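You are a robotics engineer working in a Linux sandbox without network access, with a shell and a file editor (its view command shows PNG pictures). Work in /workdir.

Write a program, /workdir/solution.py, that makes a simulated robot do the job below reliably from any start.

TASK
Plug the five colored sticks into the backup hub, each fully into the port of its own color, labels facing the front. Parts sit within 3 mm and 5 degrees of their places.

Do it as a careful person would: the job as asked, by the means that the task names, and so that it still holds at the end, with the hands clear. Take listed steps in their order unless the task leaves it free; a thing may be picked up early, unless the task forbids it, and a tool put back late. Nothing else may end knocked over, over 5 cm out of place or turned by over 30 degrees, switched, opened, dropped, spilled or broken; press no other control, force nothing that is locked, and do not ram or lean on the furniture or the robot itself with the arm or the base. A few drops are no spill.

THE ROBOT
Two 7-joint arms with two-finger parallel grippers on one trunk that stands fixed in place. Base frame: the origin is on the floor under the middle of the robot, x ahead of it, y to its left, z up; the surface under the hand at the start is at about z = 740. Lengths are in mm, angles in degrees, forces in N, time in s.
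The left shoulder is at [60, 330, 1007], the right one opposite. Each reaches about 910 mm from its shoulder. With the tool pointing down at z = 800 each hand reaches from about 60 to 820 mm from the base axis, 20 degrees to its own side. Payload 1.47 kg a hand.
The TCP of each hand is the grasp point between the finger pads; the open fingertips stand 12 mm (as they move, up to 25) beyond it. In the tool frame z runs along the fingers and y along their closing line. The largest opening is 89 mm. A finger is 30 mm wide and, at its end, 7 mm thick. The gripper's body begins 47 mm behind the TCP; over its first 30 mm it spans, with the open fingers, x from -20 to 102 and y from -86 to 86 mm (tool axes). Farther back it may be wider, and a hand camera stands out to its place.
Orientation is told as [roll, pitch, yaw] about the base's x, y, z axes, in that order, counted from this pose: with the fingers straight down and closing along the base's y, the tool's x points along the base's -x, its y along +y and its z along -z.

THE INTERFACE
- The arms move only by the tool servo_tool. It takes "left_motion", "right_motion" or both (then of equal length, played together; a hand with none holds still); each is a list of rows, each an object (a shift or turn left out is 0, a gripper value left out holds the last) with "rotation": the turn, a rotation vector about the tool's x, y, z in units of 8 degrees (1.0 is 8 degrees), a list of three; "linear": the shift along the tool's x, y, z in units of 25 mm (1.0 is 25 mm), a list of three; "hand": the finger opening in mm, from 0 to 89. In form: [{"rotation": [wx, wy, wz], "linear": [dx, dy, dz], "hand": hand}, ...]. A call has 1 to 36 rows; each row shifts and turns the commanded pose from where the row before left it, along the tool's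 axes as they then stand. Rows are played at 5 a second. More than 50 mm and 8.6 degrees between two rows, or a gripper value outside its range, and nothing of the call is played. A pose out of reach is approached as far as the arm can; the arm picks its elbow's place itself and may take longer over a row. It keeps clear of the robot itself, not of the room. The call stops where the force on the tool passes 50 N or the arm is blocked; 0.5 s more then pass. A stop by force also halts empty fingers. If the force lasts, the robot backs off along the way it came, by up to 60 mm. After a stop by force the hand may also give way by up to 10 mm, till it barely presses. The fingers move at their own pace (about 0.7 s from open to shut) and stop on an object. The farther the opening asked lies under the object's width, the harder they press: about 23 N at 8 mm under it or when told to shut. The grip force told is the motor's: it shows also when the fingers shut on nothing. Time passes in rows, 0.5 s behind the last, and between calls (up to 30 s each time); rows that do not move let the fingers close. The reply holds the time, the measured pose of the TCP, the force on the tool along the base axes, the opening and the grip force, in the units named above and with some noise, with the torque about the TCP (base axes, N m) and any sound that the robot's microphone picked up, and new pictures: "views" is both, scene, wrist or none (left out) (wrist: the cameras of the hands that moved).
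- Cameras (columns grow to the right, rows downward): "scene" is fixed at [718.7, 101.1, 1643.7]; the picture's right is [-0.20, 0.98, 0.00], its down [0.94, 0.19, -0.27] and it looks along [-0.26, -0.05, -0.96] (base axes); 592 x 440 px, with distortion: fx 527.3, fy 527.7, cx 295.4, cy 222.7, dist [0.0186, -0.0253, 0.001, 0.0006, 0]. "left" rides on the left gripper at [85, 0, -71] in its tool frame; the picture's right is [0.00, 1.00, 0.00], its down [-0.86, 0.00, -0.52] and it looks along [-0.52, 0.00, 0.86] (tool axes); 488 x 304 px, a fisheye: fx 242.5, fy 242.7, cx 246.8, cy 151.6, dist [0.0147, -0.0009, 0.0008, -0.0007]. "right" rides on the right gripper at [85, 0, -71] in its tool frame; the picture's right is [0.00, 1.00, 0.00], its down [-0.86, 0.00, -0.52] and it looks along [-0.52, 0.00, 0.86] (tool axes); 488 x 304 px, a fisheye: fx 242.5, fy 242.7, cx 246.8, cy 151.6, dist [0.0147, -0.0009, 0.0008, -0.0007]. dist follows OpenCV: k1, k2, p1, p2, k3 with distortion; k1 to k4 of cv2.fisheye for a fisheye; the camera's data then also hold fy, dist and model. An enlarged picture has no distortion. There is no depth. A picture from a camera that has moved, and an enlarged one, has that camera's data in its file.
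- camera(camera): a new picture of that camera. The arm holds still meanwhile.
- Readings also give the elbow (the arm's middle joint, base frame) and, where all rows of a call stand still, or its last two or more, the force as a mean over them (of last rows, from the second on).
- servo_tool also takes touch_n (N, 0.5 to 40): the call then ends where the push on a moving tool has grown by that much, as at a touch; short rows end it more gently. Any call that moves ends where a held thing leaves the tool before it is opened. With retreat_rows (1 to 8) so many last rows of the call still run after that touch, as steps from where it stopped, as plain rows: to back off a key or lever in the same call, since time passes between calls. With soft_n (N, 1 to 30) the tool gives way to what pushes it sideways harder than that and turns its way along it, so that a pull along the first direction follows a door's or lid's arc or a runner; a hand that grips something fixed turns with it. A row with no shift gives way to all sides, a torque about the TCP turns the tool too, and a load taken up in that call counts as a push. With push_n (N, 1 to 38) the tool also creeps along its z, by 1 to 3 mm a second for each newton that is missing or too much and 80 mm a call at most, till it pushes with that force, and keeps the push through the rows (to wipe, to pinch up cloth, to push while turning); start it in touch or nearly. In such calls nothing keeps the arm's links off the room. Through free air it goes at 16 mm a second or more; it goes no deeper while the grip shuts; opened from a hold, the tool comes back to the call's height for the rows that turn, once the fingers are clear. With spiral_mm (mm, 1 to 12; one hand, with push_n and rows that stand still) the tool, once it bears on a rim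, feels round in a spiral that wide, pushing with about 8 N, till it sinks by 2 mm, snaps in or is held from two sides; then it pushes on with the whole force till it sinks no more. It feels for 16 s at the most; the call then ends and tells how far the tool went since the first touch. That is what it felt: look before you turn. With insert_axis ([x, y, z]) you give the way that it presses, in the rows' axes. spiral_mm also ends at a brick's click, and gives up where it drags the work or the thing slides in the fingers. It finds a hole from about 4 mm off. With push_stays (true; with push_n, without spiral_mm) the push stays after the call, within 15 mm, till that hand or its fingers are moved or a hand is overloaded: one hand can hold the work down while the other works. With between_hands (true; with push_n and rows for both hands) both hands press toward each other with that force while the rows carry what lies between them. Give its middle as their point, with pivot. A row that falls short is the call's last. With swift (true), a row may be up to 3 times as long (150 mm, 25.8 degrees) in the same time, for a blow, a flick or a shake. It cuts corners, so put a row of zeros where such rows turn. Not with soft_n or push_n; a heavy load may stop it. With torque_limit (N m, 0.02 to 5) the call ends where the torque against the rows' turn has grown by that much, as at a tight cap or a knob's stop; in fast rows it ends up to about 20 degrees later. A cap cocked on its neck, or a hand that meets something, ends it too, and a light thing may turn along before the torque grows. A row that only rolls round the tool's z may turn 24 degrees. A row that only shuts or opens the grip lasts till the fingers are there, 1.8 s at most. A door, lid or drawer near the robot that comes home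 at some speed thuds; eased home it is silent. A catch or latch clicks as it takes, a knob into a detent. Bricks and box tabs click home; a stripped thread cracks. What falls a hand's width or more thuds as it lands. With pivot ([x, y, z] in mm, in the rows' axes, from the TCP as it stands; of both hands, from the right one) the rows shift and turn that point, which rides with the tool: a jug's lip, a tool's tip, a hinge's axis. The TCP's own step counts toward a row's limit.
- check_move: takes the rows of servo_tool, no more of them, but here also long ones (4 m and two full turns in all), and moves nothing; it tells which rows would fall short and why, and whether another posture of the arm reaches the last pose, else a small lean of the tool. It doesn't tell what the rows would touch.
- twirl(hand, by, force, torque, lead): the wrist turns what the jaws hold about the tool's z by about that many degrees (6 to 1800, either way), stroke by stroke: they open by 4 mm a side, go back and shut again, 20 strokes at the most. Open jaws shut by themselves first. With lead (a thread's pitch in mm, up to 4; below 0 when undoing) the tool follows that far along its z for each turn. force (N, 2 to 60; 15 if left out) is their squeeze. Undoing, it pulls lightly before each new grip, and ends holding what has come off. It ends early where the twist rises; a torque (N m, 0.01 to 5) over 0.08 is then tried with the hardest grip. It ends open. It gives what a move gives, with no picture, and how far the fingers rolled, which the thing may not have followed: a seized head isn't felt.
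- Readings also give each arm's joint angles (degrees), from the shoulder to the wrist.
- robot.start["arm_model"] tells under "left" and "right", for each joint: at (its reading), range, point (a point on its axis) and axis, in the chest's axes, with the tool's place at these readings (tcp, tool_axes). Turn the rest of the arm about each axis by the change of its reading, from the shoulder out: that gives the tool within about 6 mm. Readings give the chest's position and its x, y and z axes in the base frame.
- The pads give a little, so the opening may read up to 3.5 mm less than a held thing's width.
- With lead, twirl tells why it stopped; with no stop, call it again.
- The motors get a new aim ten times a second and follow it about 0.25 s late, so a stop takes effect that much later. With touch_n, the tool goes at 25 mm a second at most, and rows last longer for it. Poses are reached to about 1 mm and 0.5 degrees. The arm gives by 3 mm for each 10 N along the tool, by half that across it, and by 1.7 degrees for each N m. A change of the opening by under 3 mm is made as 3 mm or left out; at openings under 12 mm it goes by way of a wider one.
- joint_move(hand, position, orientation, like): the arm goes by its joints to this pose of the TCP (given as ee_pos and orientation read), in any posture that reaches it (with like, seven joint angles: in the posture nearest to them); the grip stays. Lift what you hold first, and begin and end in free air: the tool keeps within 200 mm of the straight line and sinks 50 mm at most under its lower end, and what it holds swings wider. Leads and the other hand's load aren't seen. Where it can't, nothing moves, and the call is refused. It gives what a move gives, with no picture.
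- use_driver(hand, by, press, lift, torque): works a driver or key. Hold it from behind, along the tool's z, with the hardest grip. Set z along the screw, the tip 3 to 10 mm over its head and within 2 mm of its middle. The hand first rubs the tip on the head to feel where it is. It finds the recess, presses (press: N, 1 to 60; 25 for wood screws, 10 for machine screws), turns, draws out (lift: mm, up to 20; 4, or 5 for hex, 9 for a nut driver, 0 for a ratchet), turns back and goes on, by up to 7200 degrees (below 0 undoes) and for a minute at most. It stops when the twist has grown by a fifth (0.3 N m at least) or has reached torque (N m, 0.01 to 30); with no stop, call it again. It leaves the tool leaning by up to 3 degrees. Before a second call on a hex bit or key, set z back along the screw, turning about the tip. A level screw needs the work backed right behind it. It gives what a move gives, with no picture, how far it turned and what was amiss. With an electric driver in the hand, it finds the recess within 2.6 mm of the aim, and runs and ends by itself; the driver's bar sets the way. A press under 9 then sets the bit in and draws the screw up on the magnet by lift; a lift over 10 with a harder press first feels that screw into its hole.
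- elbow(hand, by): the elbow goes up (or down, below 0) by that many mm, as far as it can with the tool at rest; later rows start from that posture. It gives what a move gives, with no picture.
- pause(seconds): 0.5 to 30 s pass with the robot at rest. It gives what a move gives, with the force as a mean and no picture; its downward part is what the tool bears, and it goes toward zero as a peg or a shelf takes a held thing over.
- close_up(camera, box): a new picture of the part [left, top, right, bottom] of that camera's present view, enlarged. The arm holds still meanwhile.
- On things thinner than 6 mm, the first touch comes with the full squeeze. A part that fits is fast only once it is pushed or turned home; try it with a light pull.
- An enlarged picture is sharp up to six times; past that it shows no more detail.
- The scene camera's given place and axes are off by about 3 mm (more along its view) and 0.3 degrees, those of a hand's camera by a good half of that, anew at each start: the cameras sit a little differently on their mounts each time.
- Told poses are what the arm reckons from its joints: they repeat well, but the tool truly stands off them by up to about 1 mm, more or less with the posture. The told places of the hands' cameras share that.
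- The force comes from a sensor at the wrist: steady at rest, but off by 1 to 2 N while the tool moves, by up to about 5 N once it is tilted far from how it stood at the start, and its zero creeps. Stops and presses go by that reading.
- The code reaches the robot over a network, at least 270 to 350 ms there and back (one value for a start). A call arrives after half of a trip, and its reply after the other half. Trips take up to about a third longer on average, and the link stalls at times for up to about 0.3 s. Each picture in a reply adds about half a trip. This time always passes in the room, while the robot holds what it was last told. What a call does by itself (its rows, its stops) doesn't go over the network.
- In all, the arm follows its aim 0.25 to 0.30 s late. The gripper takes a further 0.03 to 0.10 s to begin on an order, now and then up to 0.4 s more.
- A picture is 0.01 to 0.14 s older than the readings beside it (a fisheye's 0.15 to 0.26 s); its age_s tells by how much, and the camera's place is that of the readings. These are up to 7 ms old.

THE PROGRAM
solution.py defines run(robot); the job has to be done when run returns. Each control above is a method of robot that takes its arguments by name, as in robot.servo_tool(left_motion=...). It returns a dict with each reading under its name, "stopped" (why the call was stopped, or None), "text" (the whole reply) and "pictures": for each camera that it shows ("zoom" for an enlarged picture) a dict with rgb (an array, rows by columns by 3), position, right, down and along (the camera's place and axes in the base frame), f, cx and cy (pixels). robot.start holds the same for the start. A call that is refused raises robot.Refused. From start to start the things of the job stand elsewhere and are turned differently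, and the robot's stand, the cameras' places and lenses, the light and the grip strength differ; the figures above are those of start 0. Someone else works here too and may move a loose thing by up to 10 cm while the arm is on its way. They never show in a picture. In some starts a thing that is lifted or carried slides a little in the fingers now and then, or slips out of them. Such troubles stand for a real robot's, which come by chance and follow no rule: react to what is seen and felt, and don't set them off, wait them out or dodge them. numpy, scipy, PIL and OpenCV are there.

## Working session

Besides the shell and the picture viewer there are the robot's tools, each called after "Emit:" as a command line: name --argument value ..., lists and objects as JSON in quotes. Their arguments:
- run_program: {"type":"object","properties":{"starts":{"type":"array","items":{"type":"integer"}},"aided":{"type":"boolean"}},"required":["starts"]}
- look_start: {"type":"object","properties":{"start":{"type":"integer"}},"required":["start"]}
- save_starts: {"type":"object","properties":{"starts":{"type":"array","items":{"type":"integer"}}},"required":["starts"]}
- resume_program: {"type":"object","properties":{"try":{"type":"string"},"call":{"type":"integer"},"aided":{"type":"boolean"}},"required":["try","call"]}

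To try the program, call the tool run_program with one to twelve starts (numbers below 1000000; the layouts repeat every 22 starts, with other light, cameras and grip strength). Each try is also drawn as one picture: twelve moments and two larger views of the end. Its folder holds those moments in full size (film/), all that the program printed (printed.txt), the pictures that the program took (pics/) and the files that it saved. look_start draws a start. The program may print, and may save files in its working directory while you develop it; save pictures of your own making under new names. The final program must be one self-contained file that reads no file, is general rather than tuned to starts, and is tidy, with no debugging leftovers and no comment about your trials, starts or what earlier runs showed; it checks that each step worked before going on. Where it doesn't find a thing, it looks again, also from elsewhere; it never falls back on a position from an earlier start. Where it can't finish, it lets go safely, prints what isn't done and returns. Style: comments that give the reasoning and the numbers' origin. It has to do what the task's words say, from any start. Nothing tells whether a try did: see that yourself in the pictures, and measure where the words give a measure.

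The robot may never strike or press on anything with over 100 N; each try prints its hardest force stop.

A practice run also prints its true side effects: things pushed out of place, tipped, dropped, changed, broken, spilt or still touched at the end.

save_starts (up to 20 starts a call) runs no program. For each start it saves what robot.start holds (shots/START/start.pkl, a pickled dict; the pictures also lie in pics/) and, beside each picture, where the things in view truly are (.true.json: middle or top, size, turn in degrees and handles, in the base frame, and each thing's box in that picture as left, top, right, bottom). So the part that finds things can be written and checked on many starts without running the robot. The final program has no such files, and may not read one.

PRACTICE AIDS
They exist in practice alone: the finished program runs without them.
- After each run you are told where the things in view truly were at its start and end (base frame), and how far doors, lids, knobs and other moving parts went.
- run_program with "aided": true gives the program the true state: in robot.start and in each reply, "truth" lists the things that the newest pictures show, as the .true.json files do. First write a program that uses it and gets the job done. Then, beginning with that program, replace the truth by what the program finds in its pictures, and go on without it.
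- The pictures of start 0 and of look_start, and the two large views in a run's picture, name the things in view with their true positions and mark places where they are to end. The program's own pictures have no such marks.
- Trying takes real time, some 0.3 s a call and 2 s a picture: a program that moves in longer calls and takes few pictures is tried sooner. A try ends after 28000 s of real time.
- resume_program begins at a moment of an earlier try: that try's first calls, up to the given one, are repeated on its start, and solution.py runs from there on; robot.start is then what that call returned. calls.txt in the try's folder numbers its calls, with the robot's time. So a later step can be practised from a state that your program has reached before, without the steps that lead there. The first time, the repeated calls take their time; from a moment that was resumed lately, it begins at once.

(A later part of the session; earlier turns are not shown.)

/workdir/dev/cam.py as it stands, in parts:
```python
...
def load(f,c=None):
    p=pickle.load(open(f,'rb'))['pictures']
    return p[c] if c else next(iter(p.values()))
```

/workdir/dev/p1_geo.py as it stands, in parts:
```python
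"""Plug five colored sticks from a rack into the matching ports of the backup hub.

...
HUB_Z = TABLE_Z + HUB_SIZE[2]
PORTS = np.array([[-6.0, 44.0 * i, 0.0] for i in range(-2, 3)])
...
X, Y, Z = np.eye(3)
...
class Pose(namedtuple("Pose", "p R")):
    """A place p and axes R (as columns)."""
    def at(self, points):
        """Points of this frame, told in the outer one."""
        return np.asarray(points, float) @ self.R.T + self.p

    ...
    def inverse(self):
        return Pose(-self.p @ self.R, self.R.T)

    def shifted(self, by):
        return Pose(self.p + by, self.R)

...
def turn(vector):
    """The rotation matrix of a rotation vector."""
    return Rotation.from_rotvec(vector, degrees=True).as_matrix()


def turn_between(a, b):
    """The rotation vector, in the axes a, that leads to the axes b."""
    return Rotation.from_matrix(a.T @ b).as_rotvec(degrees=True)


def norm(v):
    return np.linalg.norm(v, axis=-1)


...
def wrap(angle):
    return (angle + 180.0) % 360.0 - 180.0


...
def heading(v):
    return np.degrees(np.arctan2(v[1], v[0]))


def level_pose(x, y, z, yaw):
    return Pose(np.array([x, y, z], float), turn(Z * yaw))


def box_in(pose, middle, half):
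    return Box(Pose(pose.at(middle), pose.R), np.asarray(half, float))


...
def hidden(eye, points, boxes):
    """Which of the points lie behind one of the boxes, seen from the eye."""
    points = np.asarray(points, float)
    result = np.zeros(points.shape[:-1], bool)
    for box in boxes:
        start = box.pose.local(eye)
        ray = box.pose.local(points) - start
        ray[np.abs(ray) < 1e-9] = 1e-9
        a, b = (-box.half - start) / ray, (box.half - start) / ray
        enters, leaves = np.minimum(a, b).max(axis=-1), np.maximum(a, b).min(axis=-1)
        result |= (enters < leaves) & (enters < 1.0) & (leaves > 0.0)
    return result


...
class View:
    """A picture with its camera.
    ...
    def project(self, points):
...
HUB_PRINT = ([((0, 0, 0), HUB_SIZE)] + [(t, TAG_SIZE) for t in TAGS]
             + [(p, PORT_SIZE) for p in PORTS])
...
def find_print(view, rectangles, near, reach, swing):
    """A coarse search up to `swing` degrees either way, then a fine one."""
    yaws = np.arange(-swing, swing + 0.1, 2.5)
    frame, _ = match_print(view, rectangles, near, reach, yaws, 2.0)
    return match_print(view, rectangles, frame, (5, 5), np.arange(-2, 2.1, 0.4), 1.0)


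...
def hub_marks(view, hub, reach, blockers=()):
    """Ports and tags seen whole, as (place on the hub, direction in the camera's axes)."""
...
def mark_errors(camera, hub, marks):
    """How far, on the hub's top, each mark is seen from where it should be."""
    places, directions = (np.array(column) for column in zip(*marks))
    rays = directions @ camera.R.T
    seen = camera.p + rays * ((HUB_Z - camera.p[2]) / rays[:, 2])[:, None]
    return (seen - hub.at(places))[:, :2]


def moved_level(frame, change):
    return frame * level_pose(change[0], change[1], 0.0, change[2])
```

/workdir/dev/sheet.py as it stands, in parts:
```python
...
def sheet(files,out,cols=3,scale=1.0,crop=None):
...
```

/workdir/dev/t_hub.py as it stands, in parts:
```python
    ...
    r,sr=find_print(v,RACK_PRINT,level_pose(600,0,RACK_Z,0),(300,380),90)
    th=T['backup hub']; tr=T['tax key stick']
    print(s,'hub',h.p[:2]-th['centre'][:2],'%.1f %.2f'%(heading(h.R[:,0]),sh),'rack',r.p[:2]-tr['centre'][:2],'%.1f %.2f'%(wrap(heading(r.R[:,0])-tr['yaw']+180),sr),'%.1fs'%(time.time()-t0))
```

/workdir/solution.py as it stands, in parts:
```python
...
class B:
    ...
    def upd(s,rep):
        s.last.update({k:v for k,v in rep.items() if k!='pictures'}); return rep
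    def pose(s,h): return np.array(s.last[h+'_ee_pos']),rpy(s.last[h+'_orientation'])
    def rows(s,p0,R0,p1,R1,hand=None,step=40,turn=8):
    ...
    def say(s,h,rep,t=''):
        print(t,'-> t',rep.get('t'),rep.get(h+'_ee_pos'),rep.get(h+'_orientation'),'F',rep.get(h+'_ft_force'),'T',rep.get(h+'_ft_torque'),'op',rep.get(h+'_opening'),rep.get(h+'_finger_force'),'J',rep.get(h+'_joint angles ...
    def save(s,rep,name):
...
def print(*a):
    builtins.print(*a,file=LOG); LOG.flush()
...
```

```bash
cd /workdir; cat > dev/p3_arm.py <<'E'


# ---------------------------------------------------------------------------------------
# One arm with its gripper and camera
# ---------------------------------------------------------------------------------------
DOWN = np.diag([-1.0, 1.0, -1.0])       # the tool's axes at orientation [0, 0, 0]
STILL = {"linear": [0.0, 0.0, 0.0], "rotation": [0.0, 0.0, 0.0]}
ROW_MM, ROW_DEGREES, ROWS_PER_CALL = 25.0, 8.0, 36
WIDE = 89.0

# From the arm's model: the wrist's axis lies 247 mm behind the TCP and 76 mm aside, and
# upper arm and forearm together span 649 mm. The rest is kept as a margin.
WRIST_BEHIND, WRIST_ASIDE, EASY_SPAN, FULL_SPAN = 247.0, 76.0, 612.0, 638.0


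def tool_axes(yaw, lean=0.0):
    """Fingers down, the camera toward the heading `yaw`, the fingers leaning that way too."""
    return turn(Z * (yaw + 180.0)) @ turn(Y * lean) @ DOWN


def gripper_boxes(tcp, opening):
    """The gripper as boxes: pads, their backing bars, links, housing, wrist and camera."""
    # The links swing the fingers forward as they shut: the tips stand 12 to 25 mm out.
    tip = 25.0 - 13.0 * (opening / WIDE) ** 2.5
    inner = opening / 2
    boxes = [box_in(tcp, [0, 0, -72], [26, 54, 27]), box_in(tcp, [-5, 0, -165], [52, 56, 85]),
             box_in(tcp, [88, 0, -82], [20, 20, 24])]
    for side in (-1, 1):
        boxes += [box_in(tcp, [0, side * (inner + 3.5), tip - 20], [15, 3.5, 20]),
                  box_in(tcp, [0, side * (inner + 10.5), tip - 24], [8.5, 3.5, 17]),
                  box_in(tcp, [0, side * (inner + 13), tip - 47], [15, 12, 8]),
                  box_in(tcp, [0, side * (inner + 27), tip - 66], [15, 25, 13])]
    return boxes


class Arm:
    def __init__(self, robot, side):
        self.robot, self.side = robot, side
        self.sign = 1.0 if side == "left" else -1.0
        self.shoulder = np.array([60.0, 330.0 * self.sign, 1007.0])
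        self.read(robot.start)
        self.aim = self.tcp
        self.lens = robot.start["pictures"][side]
        self.camera_in_tool = self.tcp.inverse() * View(self.lens).pose
        self.mount = np.zeros(6)

    def read(self, reply):
        told = {key[len(self.side) + 1:]: value for key, value in reply.items()
                if key.startswith(self.side + "_")}
        axes = Rotation.from_euler("xyz", told["orientation"], degrees=True).as_matrix() @ DOWN
        self.tcp = Pose(np.array(told["ee_pos"], float), axes)
        self.force = np.array(told["ft_force"], float)
        self.opening = told["opening"]
        self.joints = told["joint angles"]
        self.stopped = reply["stopped"]
        self.snapped = "snap" in reply["text"]

    def span(self, tcp):
        """How far shoulder and wrist would be apart with the tool there."""
        z = tcp.R[:, 2]
        reach = tcp.p - WRIST_BEHIND * z - self.shoulder
        return np.hypot(reach @ z, norm(reach - (reach @ z) * z) - WRIST_ASIDE)

    def boxes(self):
        return gripper_boxes(self.tcp, self.opening)

    # ---- moving

    @staticmethod
    def rows(start, goals, step=40.0):
        """Rows along straight lines through the goals, `step` mm or 8 degrees at most each."""
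        rows = []
        for goal in goals:
            rotation = turn_between(start.R, goal.R)
            count = int(max(1, np.ceil(norm(goal.p - start.p) / step),
                            np.ceil(norm(rotation) / ROW_DEGREES)))
            for k in range(count):
                axes = start.R @ turn(rotation * k / count)
                rows.append({"linear": ((goal.p - start.p) @ axes / count / ROW_MM).tolist(),
                             "rotation": (rotation / count / ROW_DEGREES).tolist()})
            start = goal
        return rows

    def play(self, rows, **options):
        """Play rows; True if they ran through."""
        for first in range(0, len(rows), ROWS_PER_CALL):
            motion = {self.side + "_motion": rows[first:first + ROWS_PER_CALL]}
            self.read(self.robot.servo_tool(**motion, **options))
            if self.stopped:
                self.aim = self.tcp
                return False
        return True

    def move(self, *goals, step=40.0, opening=None, **options):
        """Go through the goals; True if the last one was reached."""
        rows = self.rows(self.aim, goals, step)
        if opening is not None:
            rows[0]["hand"] = float(opening)
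        if not self.play(rows, **options):
            return False
        self.aim = goals[-1]
        if norm(self.tcp.p - self.aim.p) > 4 or norm(turn_between(self.tcp.R, self.aim.R)) > 3:
            self.aim = self.tcp
            return False
        return True

    def set_opening(self, opening):
        self.play([dict(STILL, hand=float(opening))])

    def park_pose(self):
        return Pose(np.array([400.0, self.shoulder[1], 1000.0]), tool_axes(0.0))

    def swing(self, goal, like=None):
        """Go by the joints, which also gets round a joint's limit; False if refused."""
        angles = Rotation.from_matrix(goal.R @ DOWN).as_euler("xyz", degrees=True)
        options = {} if like is None else {"like": like}
        try:
            self.read(self.robot.joint_move(hand=self.side, position=goal.p.tolist(),
                                            orientation=angles.tolist(), **options))
        except self.robot.Refused:
            return False
        self.aim = self.tcp
        return norm(self.tcp.p - goal.p) < 5

    # ---- looking

    def view(self):
        reply = self.robot.camera(camera=self.side)
        return View(reply["pictures"][self.side], self.mount)

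    def expected_view(self, tcp):
        """The camera as it would stand with the tool there, for planning."""
        view = View(self.lens)
        view.pose = tcp * self.camera_in_tool * Pose(self.mount[:3], turn(self.mount[3:]))
        view.eye = view.pose.p
        return view

    def close_up(self, point, radius):
        """An enlarged picture of what lies within `radius` of the point."""
        view = self.expected_view(self.tcp)
        size = np.array(view.rgb.shape[1::-1])
        # Past six times a picture gains nothing.
        half = np.clip(view.picture["f"] * radius / norm(point - view.eye), size[0] / 12, 120)
        middle = np.clip(view.project(point), half, size - half)
        box = [int(round(v)) for v in (*(middle - half), *(middle + half))]
        reply = self.robot.close_up(camera=self.side, box=box)
        return View(reply["pictures"]["zoom"], self.mount)
E
cat >> dev/p1_geo.py <<'E'


def fit_hub(view, hub, marks):
    """The hub's pose that explains the marks; the weak pull keeps a short row from swinging."""
    def errors(change):
        found = mark_errors(view.pose, moved_level(hub, change), marks).ravel()
        return np.append(found, 0.1 * change[2])
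    return moved_level(hub, least_squares(errors, np.zeros(3), loss="soft_l1", f_scale=0.3).x)


def fit_mount(sightings, hub):
    """A hand camera's mounting error and the hub's pose, from (told camera, marks) pairs.

    The print's known size gives the camera's height; seen from three sides, it gives the rest.
    Returns also the typical error that remains.
    """
    spread = np.array([2.0, 2.0, 4.0, 0.2, 0.2, 0.2])   # about what the mounts are said to be off

    def errors(x):
        mount = Pose(x[:3], turn(x[3:6]))
        found = [mark_errors(camera * mount, moved_level(hub, x[6:]), marks).ravel() / 0.25
                 for camera, marks in sightings]
        return np.concatenate(found + [x[:6] / spread])
    fit = least_squares(errors, np.zeros(9), loss="soft_l1", f_scale=1.5)
    return fit.x[:6], moved_level(hub, fit.x[6:]), 0.25 * np.median(np.abs(fit.fun[:-6]))
E
cat > dev/rec.py <<'E'


import pickle as _pk, builtins as _bi
_LOG = open('log.txt', 'w')
def dbg(*a):
    _bi.print(*a, file=_LOG); _LOG.flush()
np.set_printoptions(precision=2, suppress=True, linewidth=200)
class Rec:
    def __init__(s, r):
        s._r = r; s.start = r.start; s.Refused = r.Refused; s.f = open('rec.pkl', 'wb'); s.n = 0
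        s.truth = {t['name']: t for t in r.start.get('truth', [])}; s.tag = ''; s.t = 0
        _pk.dump(('start', {}, r.start, ''), s.f)
    def __getattr__(s, name):
        fn = getattr(s._r, name)
        def call(**k):
            try: rep = fn(**k)
            except s._r.Refused as e:
                _pk.dump((name, k, 'REFUSED ' + str(e), s.tag), s.f); dbg('REFUSED', name, str(e)[:200]); raise
            s.n += 1; s.t = rep.get('t', s.t)
            s.truth.update({t['name']: t for t in rep.get('truth', [])})
            _pk.dump((name, k, rep, s.tag), s.f); s.f.flush()
            return rep
        return call
E
cat > dev/e5.py <<'E'
NAMES=dict(red='first quarter stick',yellow='second quarter stick',green='third quarter stick',blue='fourth quarter stick',purple='tax key stick')
def run(robot):
    robot=Rec(robot)
    arms=[Arm(robot,s) for s in ('left','right')]
    for a in arms: a.swing(a.park_pose(),[0,-26,0,136,0,70,0])
    robot.tag='scene'
    v=View(robot.camera(camera='scene')['pictures']['scene'])
    hub,_=find_print(v,HUB_PRINT,level_pose(600,0,HUB_Z,0),(200,250),10)
    for a,cols in zip(arms,(('green','red','purple'),('yellow','blue'))):
        sight=[]
        for yaw in (-90,0,90):
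            a.move(Pose(hub.at([8,0,75]),tool_axes(yaw))); robot.tag='cal %s'%a.side
            a.play([STILL]); v=a.view()
            h2,sc=find_print(v,HUB_PRINT,hub,(20,20),5)
            m=hub_marks(v,h2,3.5,a.boxes()); sight.append((v.pose,m)); dbg(a.side,yaw,h2.p,sc,len(m))
        a.mount,hub,e=fit_mount(sight,hub); dbg('mount',a.mount,'hub',hub.p,heading(hub.R[:,0]),e,robot.truth['backup hub']['centre'])
        a.move(Pose(hub.at([8,0,100]),tool_axes(0,12)),opening=24)
        for c in cols:
            t=robot.truth[NAMES[c]]; p=np.array(t['centre'])+[0,0,6]
            for side in (-1,1):
                R=tool_axes(0,12); a.move(Pose(p+[5,side*85,165]-R@a.camera_in_tool.p,R)); robot.tag='rack %s %s'%(a.side,c)
                a.close_up(p,50)
            i=list(NAMES).index(c); ry=(t['yaw']+90)%180-90; turnby=wrap(-90-t['yaw'])
            lean=next(l for l in range(10,45,2) if a.span(Pose(p+Z*50,tool_axes(ry,l)))<625)
            g=Pose(p+Z*16,tool_axes(ry,lean)); a.move(g.shifted(Z*55)); a.move(g,step=15); a.set_opening(0)
            robot.tag='grip %s %s'%(a.side,c); a.close_up(p,30)
            a.move(g.shifted(Z*25),step=10)
            q=Pose(hub.at(PORTS[i])+Z*(50.5+22),tool_axes(ry+turnby,lean))
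            a.move(g.shifted([-30,0,75]),Pose(q.p+Z*30,q.R),q)
            robot.tag='held %s %s'%(a.side,c); a.close_up(a.tcp.p-Z*16,30); robot.tag='port %s %s'%(a.side,c); v=a.view()
            if a.opening<8: dbg('LOST',c); a.move(q.shifted(Z*30)); a.move(Pose(q.p+Z*30,tool_axes(0,12)),opening=24); continue
            m=hub_marks(v,hub,3.5,a.boxes()); h2=fit_hub(v,hub,m); dbg(c,len(m),'hub',h2.p,heading(h2.R[:,0]),np.abs(mark_errors(v.pose,h2,m)).max())
            q=Pose(h2.at(PORTS[i])+Z*(50.5+3),q.R); a.move(q,step=10); dbg('  err',a.tcp.p-q.p)
            a.move(q.shifted(-Z*14),step=1.5,touch_n=5); dbg('  touch',a.tcp.p-q.p,a.force,a.stopped,robot.t)
            a.play([STILL]*(5 if i%2 else 10),push_n=26,insert_axis=(-Z@a.tcp.R).tolist()); dbg('  push',a.tcp.p-q.p,a.force,a.stopped,a.snapped,robot.t,robot.truth[NAMES[c]]['centre'])
            a.aim=a.tcp
            a.set_opening(24); a.move(a.aim.shifted(Z*55),step=20); a.move(Pose(a.aim.p,tool_axes(0,12)))
        for side in (-1,1):
            R=tool_axes(0,12); p=hub.at(PORTS[2])+Z*23; a.move(Pose(p+[60,side*60,165]-R@a.camera_in_tool.p,R)); robot.tag='done %s'%a.side; a.view()
        a.move(a.park_pose())
    robot.tag='scene_end'; robot.camera(camera='scene')
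E
cat dev/p1_geo.py dev/p3_arm.py dev/rec.py dev/e5.py > solution.py
```

```text
(no output)
```

Emit:
run_program --starts '[0,8,29]' --aided true

```text
start 0: the program crashed; ended at 24 s after 12 calls; force stops 0; side effects: none; picture: runs/009_start0/film.png
truly, at the start (base frame, mm): first quarter stick middle [730.0, 92.0, 781.0], turned 0.0 degrees; second quarter stick middle [730.0, -76.0, 781.0], turned 180.0 degrees; third quarter stick middle [730.0, 176.0, 781.0], turned 180.0 degrees; fourth quarter stick middle [730.0, 8.0, 781.0], turned 0.0 degrees; tax key stick middle [730.0, 50.0, 781.0], turned 180.0 degrees; backup hub middle [590.0, 50.0, 758.0], turned 90.0 degrees; old white stick middle [730.0, -34.0, 781.0], turned 0.0 degrees; stick rack middle [730.0, 50.0, 752.0], turned 90.0 degrees; old black stick middle [730.0, 134.0, 781.0], turned 0.0 degrees
truly, at the end (base frame, mm): first quarter stick middle [730.0, 92.0, 781.0], turned 0.0 degrees; second quarter stick middle [730.0, -76.0, 781.0], turned 180.0 degrees; third quarter stick middle [730.0, 176.0, 781.0], turned 180.0 degrees; fourth quarter stick middle [730.0, 8.0, 781.0], turned 0.0 degrees; tax key stick middle [730.0, 50.0, 781.0], turned 180.0 degrees; backup hub middle [590.0, 50.0, 758.0], turned 90.0 degrees; stick rack middle [730.0, 50.0, 752.0], turned 90.0 degrees; old white stick middle [730.0, -34.0, 781.0], turned 0.0 degrees; old black stick middle [730.0, 134.0, 781.0], turned 0.0 degrees
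Traceback (most recent call last):
  File "solution.py", line 531, in run
    a.mount,hub,e=fit_mount(sight,hub); dbg('mount',a.mount,'hub',hub.p,heading(hub.R[:,0]),e,robot.truth['backup hub']['centre'])
                  ~~~~~~~~~^^^^^^^^^^^
  File "solution.py", line 344, in fit_mount
    fit = least_squares(errors, np.zeros(9), loss="soft_l1", f_scale=1.5)
  File "solution.py", line 341, in errors
    found = [mark_errors(camera * mount, moved_level(hub, x[6:]), marks).ravel() / 0.25
             ~~~~~~~~~~~^^^^^^^^^^^^^^^^^^^^^^^^^^^^^^^^^^^^^^^^^^^^^^^^
  File "solution.py", line 313, in mark_errors
    places, directions = (np.array(column) for column in zip(*marks))
    ^^^^^^^^^^^^^^^^^^
ValueError: not enough values to unpack (expected 2, got 0)

start 8: the program crashed; ended at 24 s after 12 calls; force stops 0; side effects: none; picture: runs/009_start8/film.png
truly, at the start (base frame, mm): first quarter stick middle [680.0, -8.0, 781.0], turned 0.0 degrees; second quarter stick middle [680.0, -176.0, 781.0], turned 180.0 degrees; third quarter stick middle [680.0, 76.0, 781.0], turned 180.0 degrees; fourth quarter stick middle [680.0, -92.0, 781.0], turned 0.0 degrees; tax key stick middle [680.0, -50.0, 781.0], turned 180.0 degrees; backup hub middle [540.0, -50.0, 758.0], turned 90.0 degrees; old white stick middle [680.0, -134.0, 781.0], turned 0.0 degrees; old black stick middle [680.0, 34.0, 781.0], turned 0.0 degrees; stick rack middle [680.0, -50.0, 752.0], turned 90.0 degrees
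truly, at the end (base frame, mm): first quarter stick middle [680.0, -8.0, 781.0], turned 0.0 degrees; second quarter stick middle [680.0, -176.0, 781.0], turned 180.0 degrees; third quarter stick middle [680.0, 76.0, 781.0], turned 180.0 degrees; fourth quarter stick middle [680.0, -92.0, 781.0], turned 0.0 degrees; tax key stick middle [680.0, -50.0, 781.0], turned 180.0 degrees; backup hub middle [540.0, -50.0, 758.0], turned 90.0 degrees; stick rack middle [680.0, -50.0, 752.0], turned 90.0 degrees; old black stick middle [680.0, 34.0, 781.0], turned 0.0 degrees; old white stick middle [680.0, -134.0, 781.0], turned 0.0 degrees
Traceback (most recent call last):
  File "solution.py", line 531, in run
    a.mount,hub,e=fit_mount(sight,hub); dbg('mount',a.mount,'hub',hub.p,heading(hub.R[:,0]),e,robot.truth['backup hub']['centre'])
                  ~~~~~~~~~^^^^^^^^^^^
  File "solution.py", line 344, in fit_mount
    fit = least_squares(errors, np.zeros(9), loss="soft_l1", f_scale=1.5)
  File "solution.py", line 341, in errors
    found = [mark_errors(camera * mount, moved_level(hub, x[6:]), marks).ravel() / 0.25
             ~~~~~~~~~~~^^^^^^^^^^^^^^^^^^^^^^^^^^^^^^^^^^^^^^^^^^^^^^^^
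  File "solution.py", line 313, in mark_errors
    places, directions = (np.array(column) for column in zip(*marks))
    ^^^^^^^^^^^^^^^^^^
ValueError: not enough values to unpack (expected 2, got 0)

start 29: the program crashed; ended at 26 s after 12 calls; force stops 0; side effects: none; picture: runs/009_start29/film.png
truly, at the start (base frame, mm): first quarter stick middle [741.0, -63.0, 781.0], turned 0.0 degrees; second quarter stick middle [741.0, -231.0, 781.0], turned 180.0 degrees; third quarter stick middle [741.0, 21.0, 781.0], turned 180.0 degrees; fourth quarter stick middle [741.0, -147.0, 781.0], turned 0.0 degrees; tax key stick middle [741.0, -105.0, 781.0], turned 180.0 degrees; backup hub middle [590.0, -100.0, 758.0], turned 90.0 degrees; old white stick middle [741.0, -189.0, 781.0], turned 0.0 degrees; stick rack middle [741.0, -105.0, 752.0], turned 90.0 degrees; old black stick middle [741.0, -21.0, 781.0], turned 0.0 degrees
truly, at the end (base frame, mm): first quarter stick middle [741.0, -63.0, 781.0], turned 0.0 degrees; second quarter stick middle [741.0, -231.0, 781.0], turned 180.0 degrees; third quarter stick middle [741.0, 21.0, 781.0], turned 180.0 degrees; fourth quarter stick middle [741.0, -147.0, 781.0], turned 0.0 degrees; tax key stick middle [741.0, -105.0, 781.0], turned 180.0 degrees; backup hub middle [590.0, -100.0, 758.0], turned 90.0 degrees; stick rack middle [741.0, -105.0, 752.0], turned 90.0 degrees; old black stick middle [741.0, -21.0, 781.0], turned 0.0 degrees; old white stick middle [741.0, -189.0, 781.0], turned 0.0 degrees
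Traceback (most recent call last):
  File "solution.py", line 531, in run
    a.mount,hub,e=fit_mount(sight,hub); dbg('mount',a.mount,'hub',hub.p,heading(hub.R[:,0]),e,robot.truth['backup hub']['centre'])
                  ~~~~~~~~~^^^^^^^^^^^
  File "solution.py", line 344, in fit_mount
    fit = least_squares(errors, np.zeros(9), loss="soft_l1", f_scale=1.5)
  File "solution.py", line 341, in errors
    found = [mark_errors(camera * mount, moved_level(hub, x[6:]), marks).ravel() / 0.25
             ~~~~~~~~~~~^^^^^^^^^^^^^^^^^^^^^^^^^^^^^^^^^^^^^^^^^^^^^^^^
  File "solution.py", line 313, in mark_errors
    places, directions = (np.array(column) for column in zip(*marks))
    ^^^^^^^^^^^^^^^^^^
ValueError: not enough values to unpack (expected 2, got 0)
```

```bash
cd /workdir; cat runs/009_start0/log.txt; cat > dev/recs.py <<'E'
import pickle
def records(d):
    out=[]
    with open(d+'/rec.pkl','rb') as f:
        while True:
            try: out.append(pickle.load(f))
            except EOFError: return out
def pics(d,tag):
    return [(r[3],next(iter(r[2]['pictures'].values())),r[2]) for r in records(d) if r[3].startswith(tag) and r[0] in('camera','close_up')]
E
python3 - <<'E'
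import sys; sys.path.insert(0,'dev')
from recs import *; from sheet import sheet
sheet([p['rgb'] for _,p,_ in pics('runs/009_start0','cal')],'pics/s.png',3,1)
for r in records('runs/009_start0')[1:]: print(r[0],r[2].get('left_ee_pos'),r[2].get('left_orientation'),r[2].get('left_joint angles'),r[2]['stopped'])
E
```

```text
left -90 [593.35  49.99 776.  ] 0.5164388418197632 0
left 0 [591.35  53.05 776.  ] 0.5883333683013916 0
left 90 [588.41  50.87 776.  ] 0.5286413431167603 0
joint_move [399.8, 329.8, 1000.1] [0.1, 0.1, -180.0] [0.7, -26.7, -0.6, 136.9, -0.2, 69.7, 0.2] None
joint_move [399.9, 329.7, 1000.2] [0.1, 0.1, 179.9] [0.7, -26.7, -0.6, 136.9, -0.2, 69.7, 0.1] None
camera None None None None
servo_tool [596.3, 48.8, 850.1] [0.2, 0.0, 90.1] [17.4, 33.5, 12.8, 91.1, -8.3, 56.5, -57.1] None
servo_tool [596.4, 48.8, 850.3] [0.1, 0.0, 90.2] [17.4, 33.5, 12.8, 91.1, -8.3, 56.5, -57.1] None
camera None None None None
servo_tool [596.5, 48.9, 850.4] [0.0, -0.2, 180.0] [29.9, 32.9, -2.8, 91.1, 1.9, 56.2, 26.4] None
servo_tool [596.3, 48.7, 850.6] [0.0, -0.2, 179.8] [29.9, 32.9, -2.8, 91.1, 1.9, 56.2, 26.3] None
camera None None None None
servo_tool [596.2, 48.8, 849.6] [-0.1, 0.0, -89.8] [42.4, 34.2, -18.5, 91.1, 12.4, 56.8, 110.2] None
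servo_tool [596.2, 48.4, 849.8] [-0.1, -0.1, -90.0] [42.4, 34.2, -18.4, 91.1, 12.4, 56.8, 110.1] None
camera None None None None
```

View /workdir/pics/s.png

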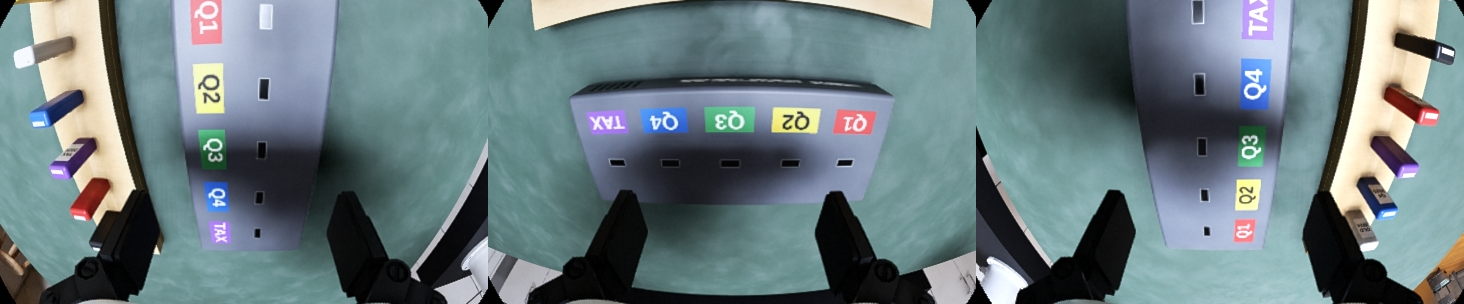

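```bash
cd /workdir; python3 - <<'E'
s=open('dev/p1_geo.py').read()
s=s.replace("result |= (enters < leaves) & (enters < 1.0) & (leaves > 0.0)","result |= (0.0 < enters) & (enters < np.minimum(leaves, 1.0))")
open('dev/p1_geo.py','w').write(s)
s=open('dev/e5.py').read()
s=s.replace("def run(robot):\n","def run(robot):\n    try: run2(robot)\n    except Exception:\n        import traceback; dbg(traceback.format_exc()); print('EXC')\ndef run2(robot):\n")
open('dev/e5.py','w').write(s)
E
cat dev/p1_geo.py dev/p3_arm.py > dev/m.py; python3 - <<'E'
import sys; sys.path.insert(0,'dev')
from recs import *; from m import *
np.set_printoptions(precision=2,suppress=True,linewidth=200)
for s,c in ((0,(590,50)),(8,(540,-50)),(29,(590,-100))):
    hub=level_pose(*c,HUB_Z,0); sight=[]
    for _,p,_ in pics(f'runs/009_start{s}','cal'):
        v=View(p); h2,sc=find_print(v,HUB_PRINT,hub,(20,20),5); m=hub_marks(v,h2,4.5); sight.append((v.pose,m))
    mo,h,e=fit_mount(sight,hub); print(s,[len(m) for _,m in sight],mo,h.p,heading(h.R[:,0]),e)
    for cam,m in sight:
        er=mark_errors(cam*Pose(mo[:3],turn(mo[3:])),h,m); print('   ',er[:,0],er[:,1])
E
```

```text
0 [9, 10, 8] [ 2.36  0.03  0.39 -0.04  0.04 -0.01] [590.78  50.43 776.  ] -0.22998549582758518 0.10487268450106768
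    [ 0.03  0.12  0.08  0.14 -0.1   0.06 -0.51 -0.27  0.22] [ 0.03  0.02 -0.03  0.03  0.01  0.18 -0.57 -0.75  0.36]
    [ 0.07  0.08  0.11  0.06  0.04  0.02 -0.19 -0.29  0.09 -0.23] [-0.03  0.07  0.07 -0.02  0.02 -0.14  0.27 -0.12  0.22 -0.05]
    [ 0.02 -0.01  0.07  0.04  0.22 -0.11  0.16 -0.22] [ 0.13 -0.26 -0.12 -0.1   0.03  0.81  0.22 -0.45]
8 [8, 10, 9] [-0.43 -2.18 -0.93 -0.09 -0.01  0.  ] [541.05 -50.79 776.  ] 0.1154337339395158 0.1027790036133105
    [-0.01  0.04  0.04  0.16 -0.02  0.02 -0.59  0.18] [ 0.17  0.04  0.05 -0.1   0.04  0.55 -0.89 -0.17]
    [-0.02  0.01  0.02  0.01  0.07 -0.19  0.25  0.54 -0.59 -0.26] [-0.14 -0.01  0.11  0.08  0.07 -0.26  0.74 -0.79  0.93 -0.51]
    [-0.02  0.05  0.1   0.06 -0.1  -0.01 -0.19 -0.01  0.12] [-0.   -0.1   0.25  0.19 -0.22 -0.01  0.67 -0.33 -0.11]
29 [7, 10, 8] [ 0.05 -1.74  3.54 -0.17  0.03  0.02] [590.68 -99.75 776.  ] -0.06166574739950182 0.0901754916937989
    [-0.1   0.04  0.04  0.07  0.12 -0.08  0.48] [-0.02 -0.16 -0.14  0.03  0.18 -0.14  0.76]
    [-0.04 -0.    0.07 -0.03 -0.09  0.01  0.06 -0.09 -0.01 -0.21] [-0.09 -0.03 -0.07 -0.14 -0.01 -0.29 -0.16  0.1   0.02  0.13]
    [-0.09 -0.03  0.15 -0.02 -0.11 -0.03  0.11 -0.06] [ 0.03  0.14  0.22  0.16  0.35 -0.32  0.17 -0.49]
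```

```bash
cd /workdir; ls; ls dev runs; cat dev/p1_geo.py
```

```text
dev
pics
runs
shots
solution.py
start0
tools_list.py
dev:
anom.py
cam.py
e1.py
e2.py
e3.py
e4.py
e5.py
lib0.py
m.py
p1_geo.py
p3_arm.py
rec.py
recs.py
sheet.py
t_hub.py

runs:
002_start1
004_start0
005_start0
006_start1
006_start2
006_start3
006_start7
007_start10
007_start11
007_start12
007_start13
007_start14
007_start4
007_start5
007_start6
007_start8
007_start9
008_start9
009_start0
009_start29
009_start8
"""Plug five colored sticks from a rack into the matching ports of the backup hub.

Lengths are in mm, angles in degrees, forces in N. Places are in the robot's base frame.
"""
from collections import namedtuple
from itertools import permutations, product

import cv2
import numpy as np
from scipy.optimize import least_squares
from scipy.spatial.transform import Rotation

# ---------------------------------------------------------------------------------------
# The things' own measures
# ---------------------------------------------------------------------------------------
TABLE_Z = 740.0

# Hub frame: origin in the middle of its top, x toward the front, y along the row of ports.
# The front is the side from which the tags and the maker's name read; the tags lie there.
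HUB_SIZE = np.array([100.0, 240.0, 36.0])
HUB_Z = TABLE_Z + HUB_SIZE[2]
PORTS = np.array([[-6.0, 44.0 * i, 0.0] for i in range(-2, 3)])
TAGS = PORTS + [34.0, 0.0, 0.0]
PORT_SIZE = (6.3, 14.0)     # along the middle of the thin bright frame
TAG_SIZE = (18.0, 32.0)

# Rack frame: origin in the middle of its top, y along the row of seven slots.
RACK_SIZE = np.array([70.0, 300.0, 24.0])
RACK_Z = TABLE_Z + RACK_SIZE[2]
SLOTS = np.array([[0.0, 42.0 * i, 0.0] for i in range(-3, 4)])

# Stick frame: origin in the middle of the body, y out of the label, z away from the plug.
BODY = np.array([10.0, 6.0, 22.5])      # half sizes
ROUNDING = 2.2                          # radius of the body's edges
PLUG = np.array([6.0, 2.25, 6.0])       # half sizes
TIP = np.array([0.0, 0.0, -BODY[2] - 2 * PLUG[2]])
HOME_DEPTH = 11.5                       # how deep the plug sits in a port or a slot

# Hue of each stick's plastic; the tags are printed in about the same hues.
HUES = {"red": 0.0, "yellow": 50.0, "green": 140.0, "blue": 218.0, "purple": 270.0}

X, Y, Z = np.eye(3)
SIGNS = np.array(list(product((-1.0, 1.0), repeat=3)))


# ---------------------------------------------------------------------------------------
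# Geometry
# ---------------------------------------------------------------------------------------
class Pose(namedtuple("Pose", "p R")):
    """A place p and axes R (as columns)."""

    def at(self, points):
        """Points of this frame, told in the outer one."""
        return np.asarray(points, float) @ self.R.T + self.p

    def local(self, points):
        """Points of the outer frame, told in this one."""
        return (np.asarray(points, float) - self.p) @ self.R

    def inverse(self):
        return Pose(-self.p @ self.R, self.R.T)

    def shifted(self, by):
        return Pose(self.p + by, self.R)

    def __mul__(self, other):
        return Pose(self.at(other.p), self.R @ other.R)


Box = namedtuple("Box", "pose half")


def turn(vector):
    """The rotation matrix of a rotation vector."""
    return Rotation.from_rotvec(vector, degrees=True).as_matrix()


def turn_between(a, b):
    """The rotation vector, in the axes a, that leads to the axes b."""
    return Rotation.from_matrix(a.T @ b).as_rotvec(degrees=True)


def norm(v):
    return np.linalg.norm(v, axis=-1)


def unit(v):
    return v / np.maximum(norm(v), 1e-9)[..., None]


def wrap(angle):
    return (angle + 180.0) % 360.0 - 180.0


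def angle_between(a, b):
    return np.degrees(np.arccos(np.clip(np.sum(unit(a) * unit(b), axis=-1), -1.0, 1.0)))


def heading(v):
    return np.degrees(np.arctan2(v[1], v[0]))


def level_pose(x, y, z, yaw):
    return Pose(np.array([x, y, z], float), turn(Z * yaw))


def box_in(pose, middle, half):
    return Box(Pose(pose.at(middle), pose.R), np.asarray(half, float))


def block_under(top, size):
    """The box of the hub or the rack, given the frame on its top."""
    return box_in(top, [0.0, 0.0, -size[2] / 2], size / 2)


def stick_boxes(stick):
    return [Box(stick, BODY), box_in(stick, TIP + Z * PLUG[2], PLUG)]


def box_distance(box, points):
    """Distance of points from a box, below 0 inside."""
    d = np.abs(box.pose.local(points)) - box.half
    return norm(np.maximum(d, 0.0)) + np.minimum(d.max(axis=-1), 0.0)


def hidden(eye, points, boxes):
    """Which of the points lie behind one of the boxes, seen from the eye."""
    points = np.asarray(points, float)
    result = np.zeros(points.shape[:-1], bool)
    for box in boxes:
        start = box.pose.local(eye)
        ray = box.pose.local(points) - start
        ray[np.abs(ray) < 1e-9] = 1e-9
        a, b = (-box.half - start) / ray, (box.half - start) / ray
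        enters, leaves = np.minimum(a, b).max(axis=-1), np.maximum(a, b).min(axis=-1)
        result |= (0.0 < enters) & (enters < np.minimum(leaves, 1.0))
    return result


# ---------------------------------------------------------------------------------------
# Pictures
# ---------------------------------------------------------------------------------------
class View:
    """A picture with its camera.

    `mount` corrects the camera's told place: a shift and a turn in the camera's own axes.
    """

    def __init__(self, picture, mount=(0.0,) * 6):
        self.picture = picture
        self.rgb = np.asarray(picture["rgb"], np.float32)
        axes = np.column_stack([picture[k] for k in ("right", "down", "along")])
        told = Pose(np.asarray(picture["position"], float), axes)
        self.pose = told * Pose(np.asarray(mount[:3]), turn(mount[3:]))
        self.eye = self.pose.p

    def project(self, points):
        pic = self.picture
        x, y, z = np.moveaxis(self.pose.local(points), -1, 0)
        k = pic.get("dist")
        if pic.get("model") == "fisheye":
            r = np.maximum(np.hypot(x, y), 1e-9)
            t = np.minimum(np.arctan2(r, z), 1.6)
            s = t * np.polyval([k[3], k[2], k[1], k[0], 1.0], t * t) / r
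            u, v = x * s, y * s
        else:
            u, v = x / np.maximum(z, 1e-3), y / np.maximum(z, 1e-3)
            if k is not None:
                r2 = np.minimum(u * u + v * v, 1.5)
                s = np.polyval([k[4], k[1], k[0], 1.0], r2)
                u, v = (u * s + 2 * k[2] * u * v + k[3] * (r2 + 2 * u * u),
                        v * s + 2 * k[3] * u * v + k[2] * (r2 + 2 * v * v))
        return np.stack([pic["cx"] + pic["f"] * u,
                         pic["cy"] + pic.get("fy", pic["f"]) * v], axis=-1)

    def shows(self, points, margin=1.0):
        uv = self.project(points)
        size = np.array(self.rgb.shape[1::-1]) - 1
        return np.all((uv >= margin) & (uv <= size - margin), axis=-1)

    def colors(self, points):
        """The colors seen at points (an array of shape (3), (n, 3) or (n, m, 3))."""
        uv = np.clip(self.project(points), -9, 9999).astype(np.float32)
        grid = uv if uv.ndim == 3 else uv.reshape(1, -1, 2)
        rgb = cv2.remap(self.rgb, grid, None, cv2.INTER_LINEAR, borderMode=cv2.BORDER_REPLICATE)
        return rgb.reshape(np.shape(points))


def plane_grid(frame, half, step):
    """Points on a frame's x-y plane; rows run along x, columns along y."""
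    xs, ys = (step * np.arange(-round(h / step), round(h / step) + 1) for h in half)
    x, y = np.meshgrid(xs, ys, indexing="ij")
    return frame.at(np.stack([x, y, np.zeros_like(x)], axis=-1))


def edge_field(rgb, blur):
    """Each pixel's edge as (cos 2a, sin 2a) of its normal, weighted 0 to 1 by contrast.

    The doubled angle makes light-on-dark and dark-on-light alike: glare turns a black
    port white. The square root evens out sun and shade.
    """
    image = cv2.GaussianBlur(np.sqrt(rgb + 8.0), (0, 0), blur)
    gx, gy = np.gradient(image, axis=(0, 1))
    field = np.stack([(gx * gx - gy * gy).sum(axis=-1), 2 * (gx * gy).sum(axis=-1)], axis=-1)
    power = np.maximum(norm(field), 1e-9)
    contrast = np.sqrt(power) * blur
    return (field / power[..., None] * (contrast / (contrast + 0.15))[..., None]).astype(np.float32)


def peak(score):
    """Row and column of a score map's top, refined by parabolas."""
    index = np.array(np.unravel_index(np.argmax(score), score.shape))
    result = index.astype(float)
    for axis, step in enumerate(np.eye(2, dtype=int)):
        if 0 < index[axis] < score.shape[axis] - 1:
            a, b, c = (score[tuple(index + k * step)] for k in (-1, 0, 1))
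            result[axis] += 0.5 * (a - c) / min(a - 2 * b + c, -1e-9)
    return result


def outline(middle, size, step):
    """Points along a rectangle's sides, and whether each one's normal runs along x."""
    points, along_x = [], []
    for axis, sign in product((0, 1), (-1, 1)):
        count = max(2, round(size[1 - axis] / step))
        side = np.zeros((count, 3))
        side[:, axis] = sign * size[axis] / 2
        side[:, 1 - axis] = ((np.arange(count) + 0.5) / count - 0.5) * size[1 - axis]
        points.append(side + middle)
        along_x += [axis == 0] * count
    return np.vstack(points), np.array(along_x)


# ---------------------------------------------------------------------------------------
# Finding the hub and the rack
# ---------------------------------------------------------------------------------------
HUB_PRINT = ([((0, 0, 0), HUB_SIZE)] + [(t, TAG_SIZE) for t in TAGS]
             + [(p, PORT_SIZE) for p in PORTS])
RACK_PRINT = [((0, 0, 0), RACK_SIZE)]


def match_print(view, rectangles, near, reach, yaws, step):
    """Look for a level pattern of rectangles within `reach` of the frame `near`.

    Returns the best frame and the share of the pattern that meets an edge there.
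    """
    parts = [outline(middle, size, step / 2) for middle, size in rectangles]
    points = np.vstack([p for p, _ in parts])
    normals = np.where(np.concatenate([a for _, a in parts]), 0.0, 90.0)
    radius = int(norm(points).max() / step) + 2
    grid = plane_grid(near, np.asarray(reach) + radius * step, step)
    field = edge_field(view.colors(grid), 1.0) * view.shows(grid, 3)[..., None]
    best = (None, -1.0)
    for yaw in yaws:
        template = np.zeros((2 * radius + 1, 2 * radius + 1, 2), np.float32)
        cells = np.rint(points @ turn(Z * yaw).T / step).astype(int) + radius
        doubled = np.radians(2 * (normals + yaw))
        np.add.at(template, (cells[:, 0], cells[:, 1]),
                  np.column_stack([np.cos(doubled), np.sin(doubled)]) / len(points))
        score = cv2.matchTemplate(field, template, cv2.TM_CCORR)
        if score.max() > best[1]:
            x, y = (peak(score) - (np.array(score.shape) - 1) / 2) * step
            best = (near * level_pose(x, y, 0.0, yaw), float(score.max()))
    return best


def find_print(view, rectangles, near, reach, swing):
    """A coarse search up to `swing` degrees either way, then a fine one."""
    yaws = np.arange(-swing, swing + 0.1, 2.5)
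    frame, _ = match_print(view, rectangles, near, reach, yaws, 2.0)
    return match_print(view, rectangles, frame, (5, 5), np.arange(-2, 2.1, 0.4), 1.0)


def locate_rectangle(view, frame, size, reach):
    """The middle of a printed rectangle near the frame's origin; None unless all sides show."""
    step = 0.25
    span = np.array(size) / 2 + reach + 1
    grid = plane_grid(frame, span, step)
    pixel = norm(frame.p - view.eye) / view.picture["f"]
    blur = max(0.45, 0.6 * pixel) / step
    field = edge_field(view.colors(grid), blur)[..., 0] * view.shows(grid, 2)
    a, b = (int(round(s / 2 / step)) for s in size)
    across = cv2.blur(field, (2 * b + 1, 1))
    along = cv2.blur(-field, (1, 2 * a + 1))
    n = int(reach / step)
    r, c = np.array(field.shape) // 2
    sides = np.array([m[r + dr - n:r + dr + n + 1, c + dc - n:c + dc + n + 1] for m, dr, dc in
                      ((across, -a, 0), (across, a, 0), (along, 0, -b), (along, 0, b))])
    # The blur merges the two flanks of a port's frame into one peak on its middle line.
    sides = np.array([cv2.GaussianBlur(s, (0, 0), 0.6 / step) for s in sides])
    top = peak(sides.sum(axis=0))
    row, column = np.rint(top).astype(int)
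    if sides[:, row, column].min() < 0.18 or np.abs(top - n).max() > n - 1:
        return None
    return frame.at([*((top - n) * step), 0.0])


def hub_marks(view, hub, reach, blockers=()):
    """Ports and tags seen whole, as (place on the hub, direction in the camera's axes)."""
    marks = []
    for middle, size in HUB_PRINT[1:]:
        rim = hub.at(outline(middle, np.add(size, 3.0), 4.0)[0])
        if not view.shows(rim).all() or hidden(view.eye, rim + Z, blockers).any():
            continue
        found = locate_rectangle(view, Pose(hub.at(middle), hub.R), size, reach)
        if found is not None:
            marks.append((middle, unit(view.pose.local(found))))
    return marks


def mark_errors(camera, hub, marks):
    """How far, on the hub's top, each mark is seen from where it should be."""
    places, directions = (np.array(column) for column in zip(*marks))
    rays = directions @ camera.R.T
    seen = camera.p + rays * ((HUB_Z - camera.p[2]) / rays[:, 2])[:, None]
    return (seen - hub.at(places))[:, :2]


def moved_level(frame, change):
    return frame * level_pose(change[0], change[1], 0.0, change[2])


def fit_hub(view, hub, marks):
    """The hub's pose that explains the marks; the weak pull keeps a short row from swinging."""
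    def errors(change):
        found = mark_errors(view.pose, moved_level(hub, change), marks).ravel()
        return np.append(found, 0.1 * change[2])
    return moved_level(hub, least_squares(errors, np.zeros(3), loss="soft_l1", f_scale=0.3).x)


def fit_mount(sightings, hub):
    """A hand camera's mounting error and the hub's pose, from (told camera, marks) pairs.

    The print's known size gives the camera's height; seen from three sides, it gives the rest.
    Returns also the typical error that remains.
    """
    spread = np.array([2.0, 2.0, 4.0, 0.2, 0.2, 0.2])   # about what the mounts are said to be off

    def errors(x):
        mount = Pose(x[:3], turn(x[3:6]))
        found = [mark_errors(camera * mount, moved_level(hub, x[6:]), marks).ravel() / 0.25
                 for camera, marks in sightings]
        return np.concatenate(found + [x[:6] / spread])
    fit = least_squares(errors, np.zeros(9), loss="soft_l1", f_scale=1.5)
    return fit.x[:6], moved_level(hub, fit.x[6:]), 0.25 * np.median(np.abs(fit.fun[:-6]))
```

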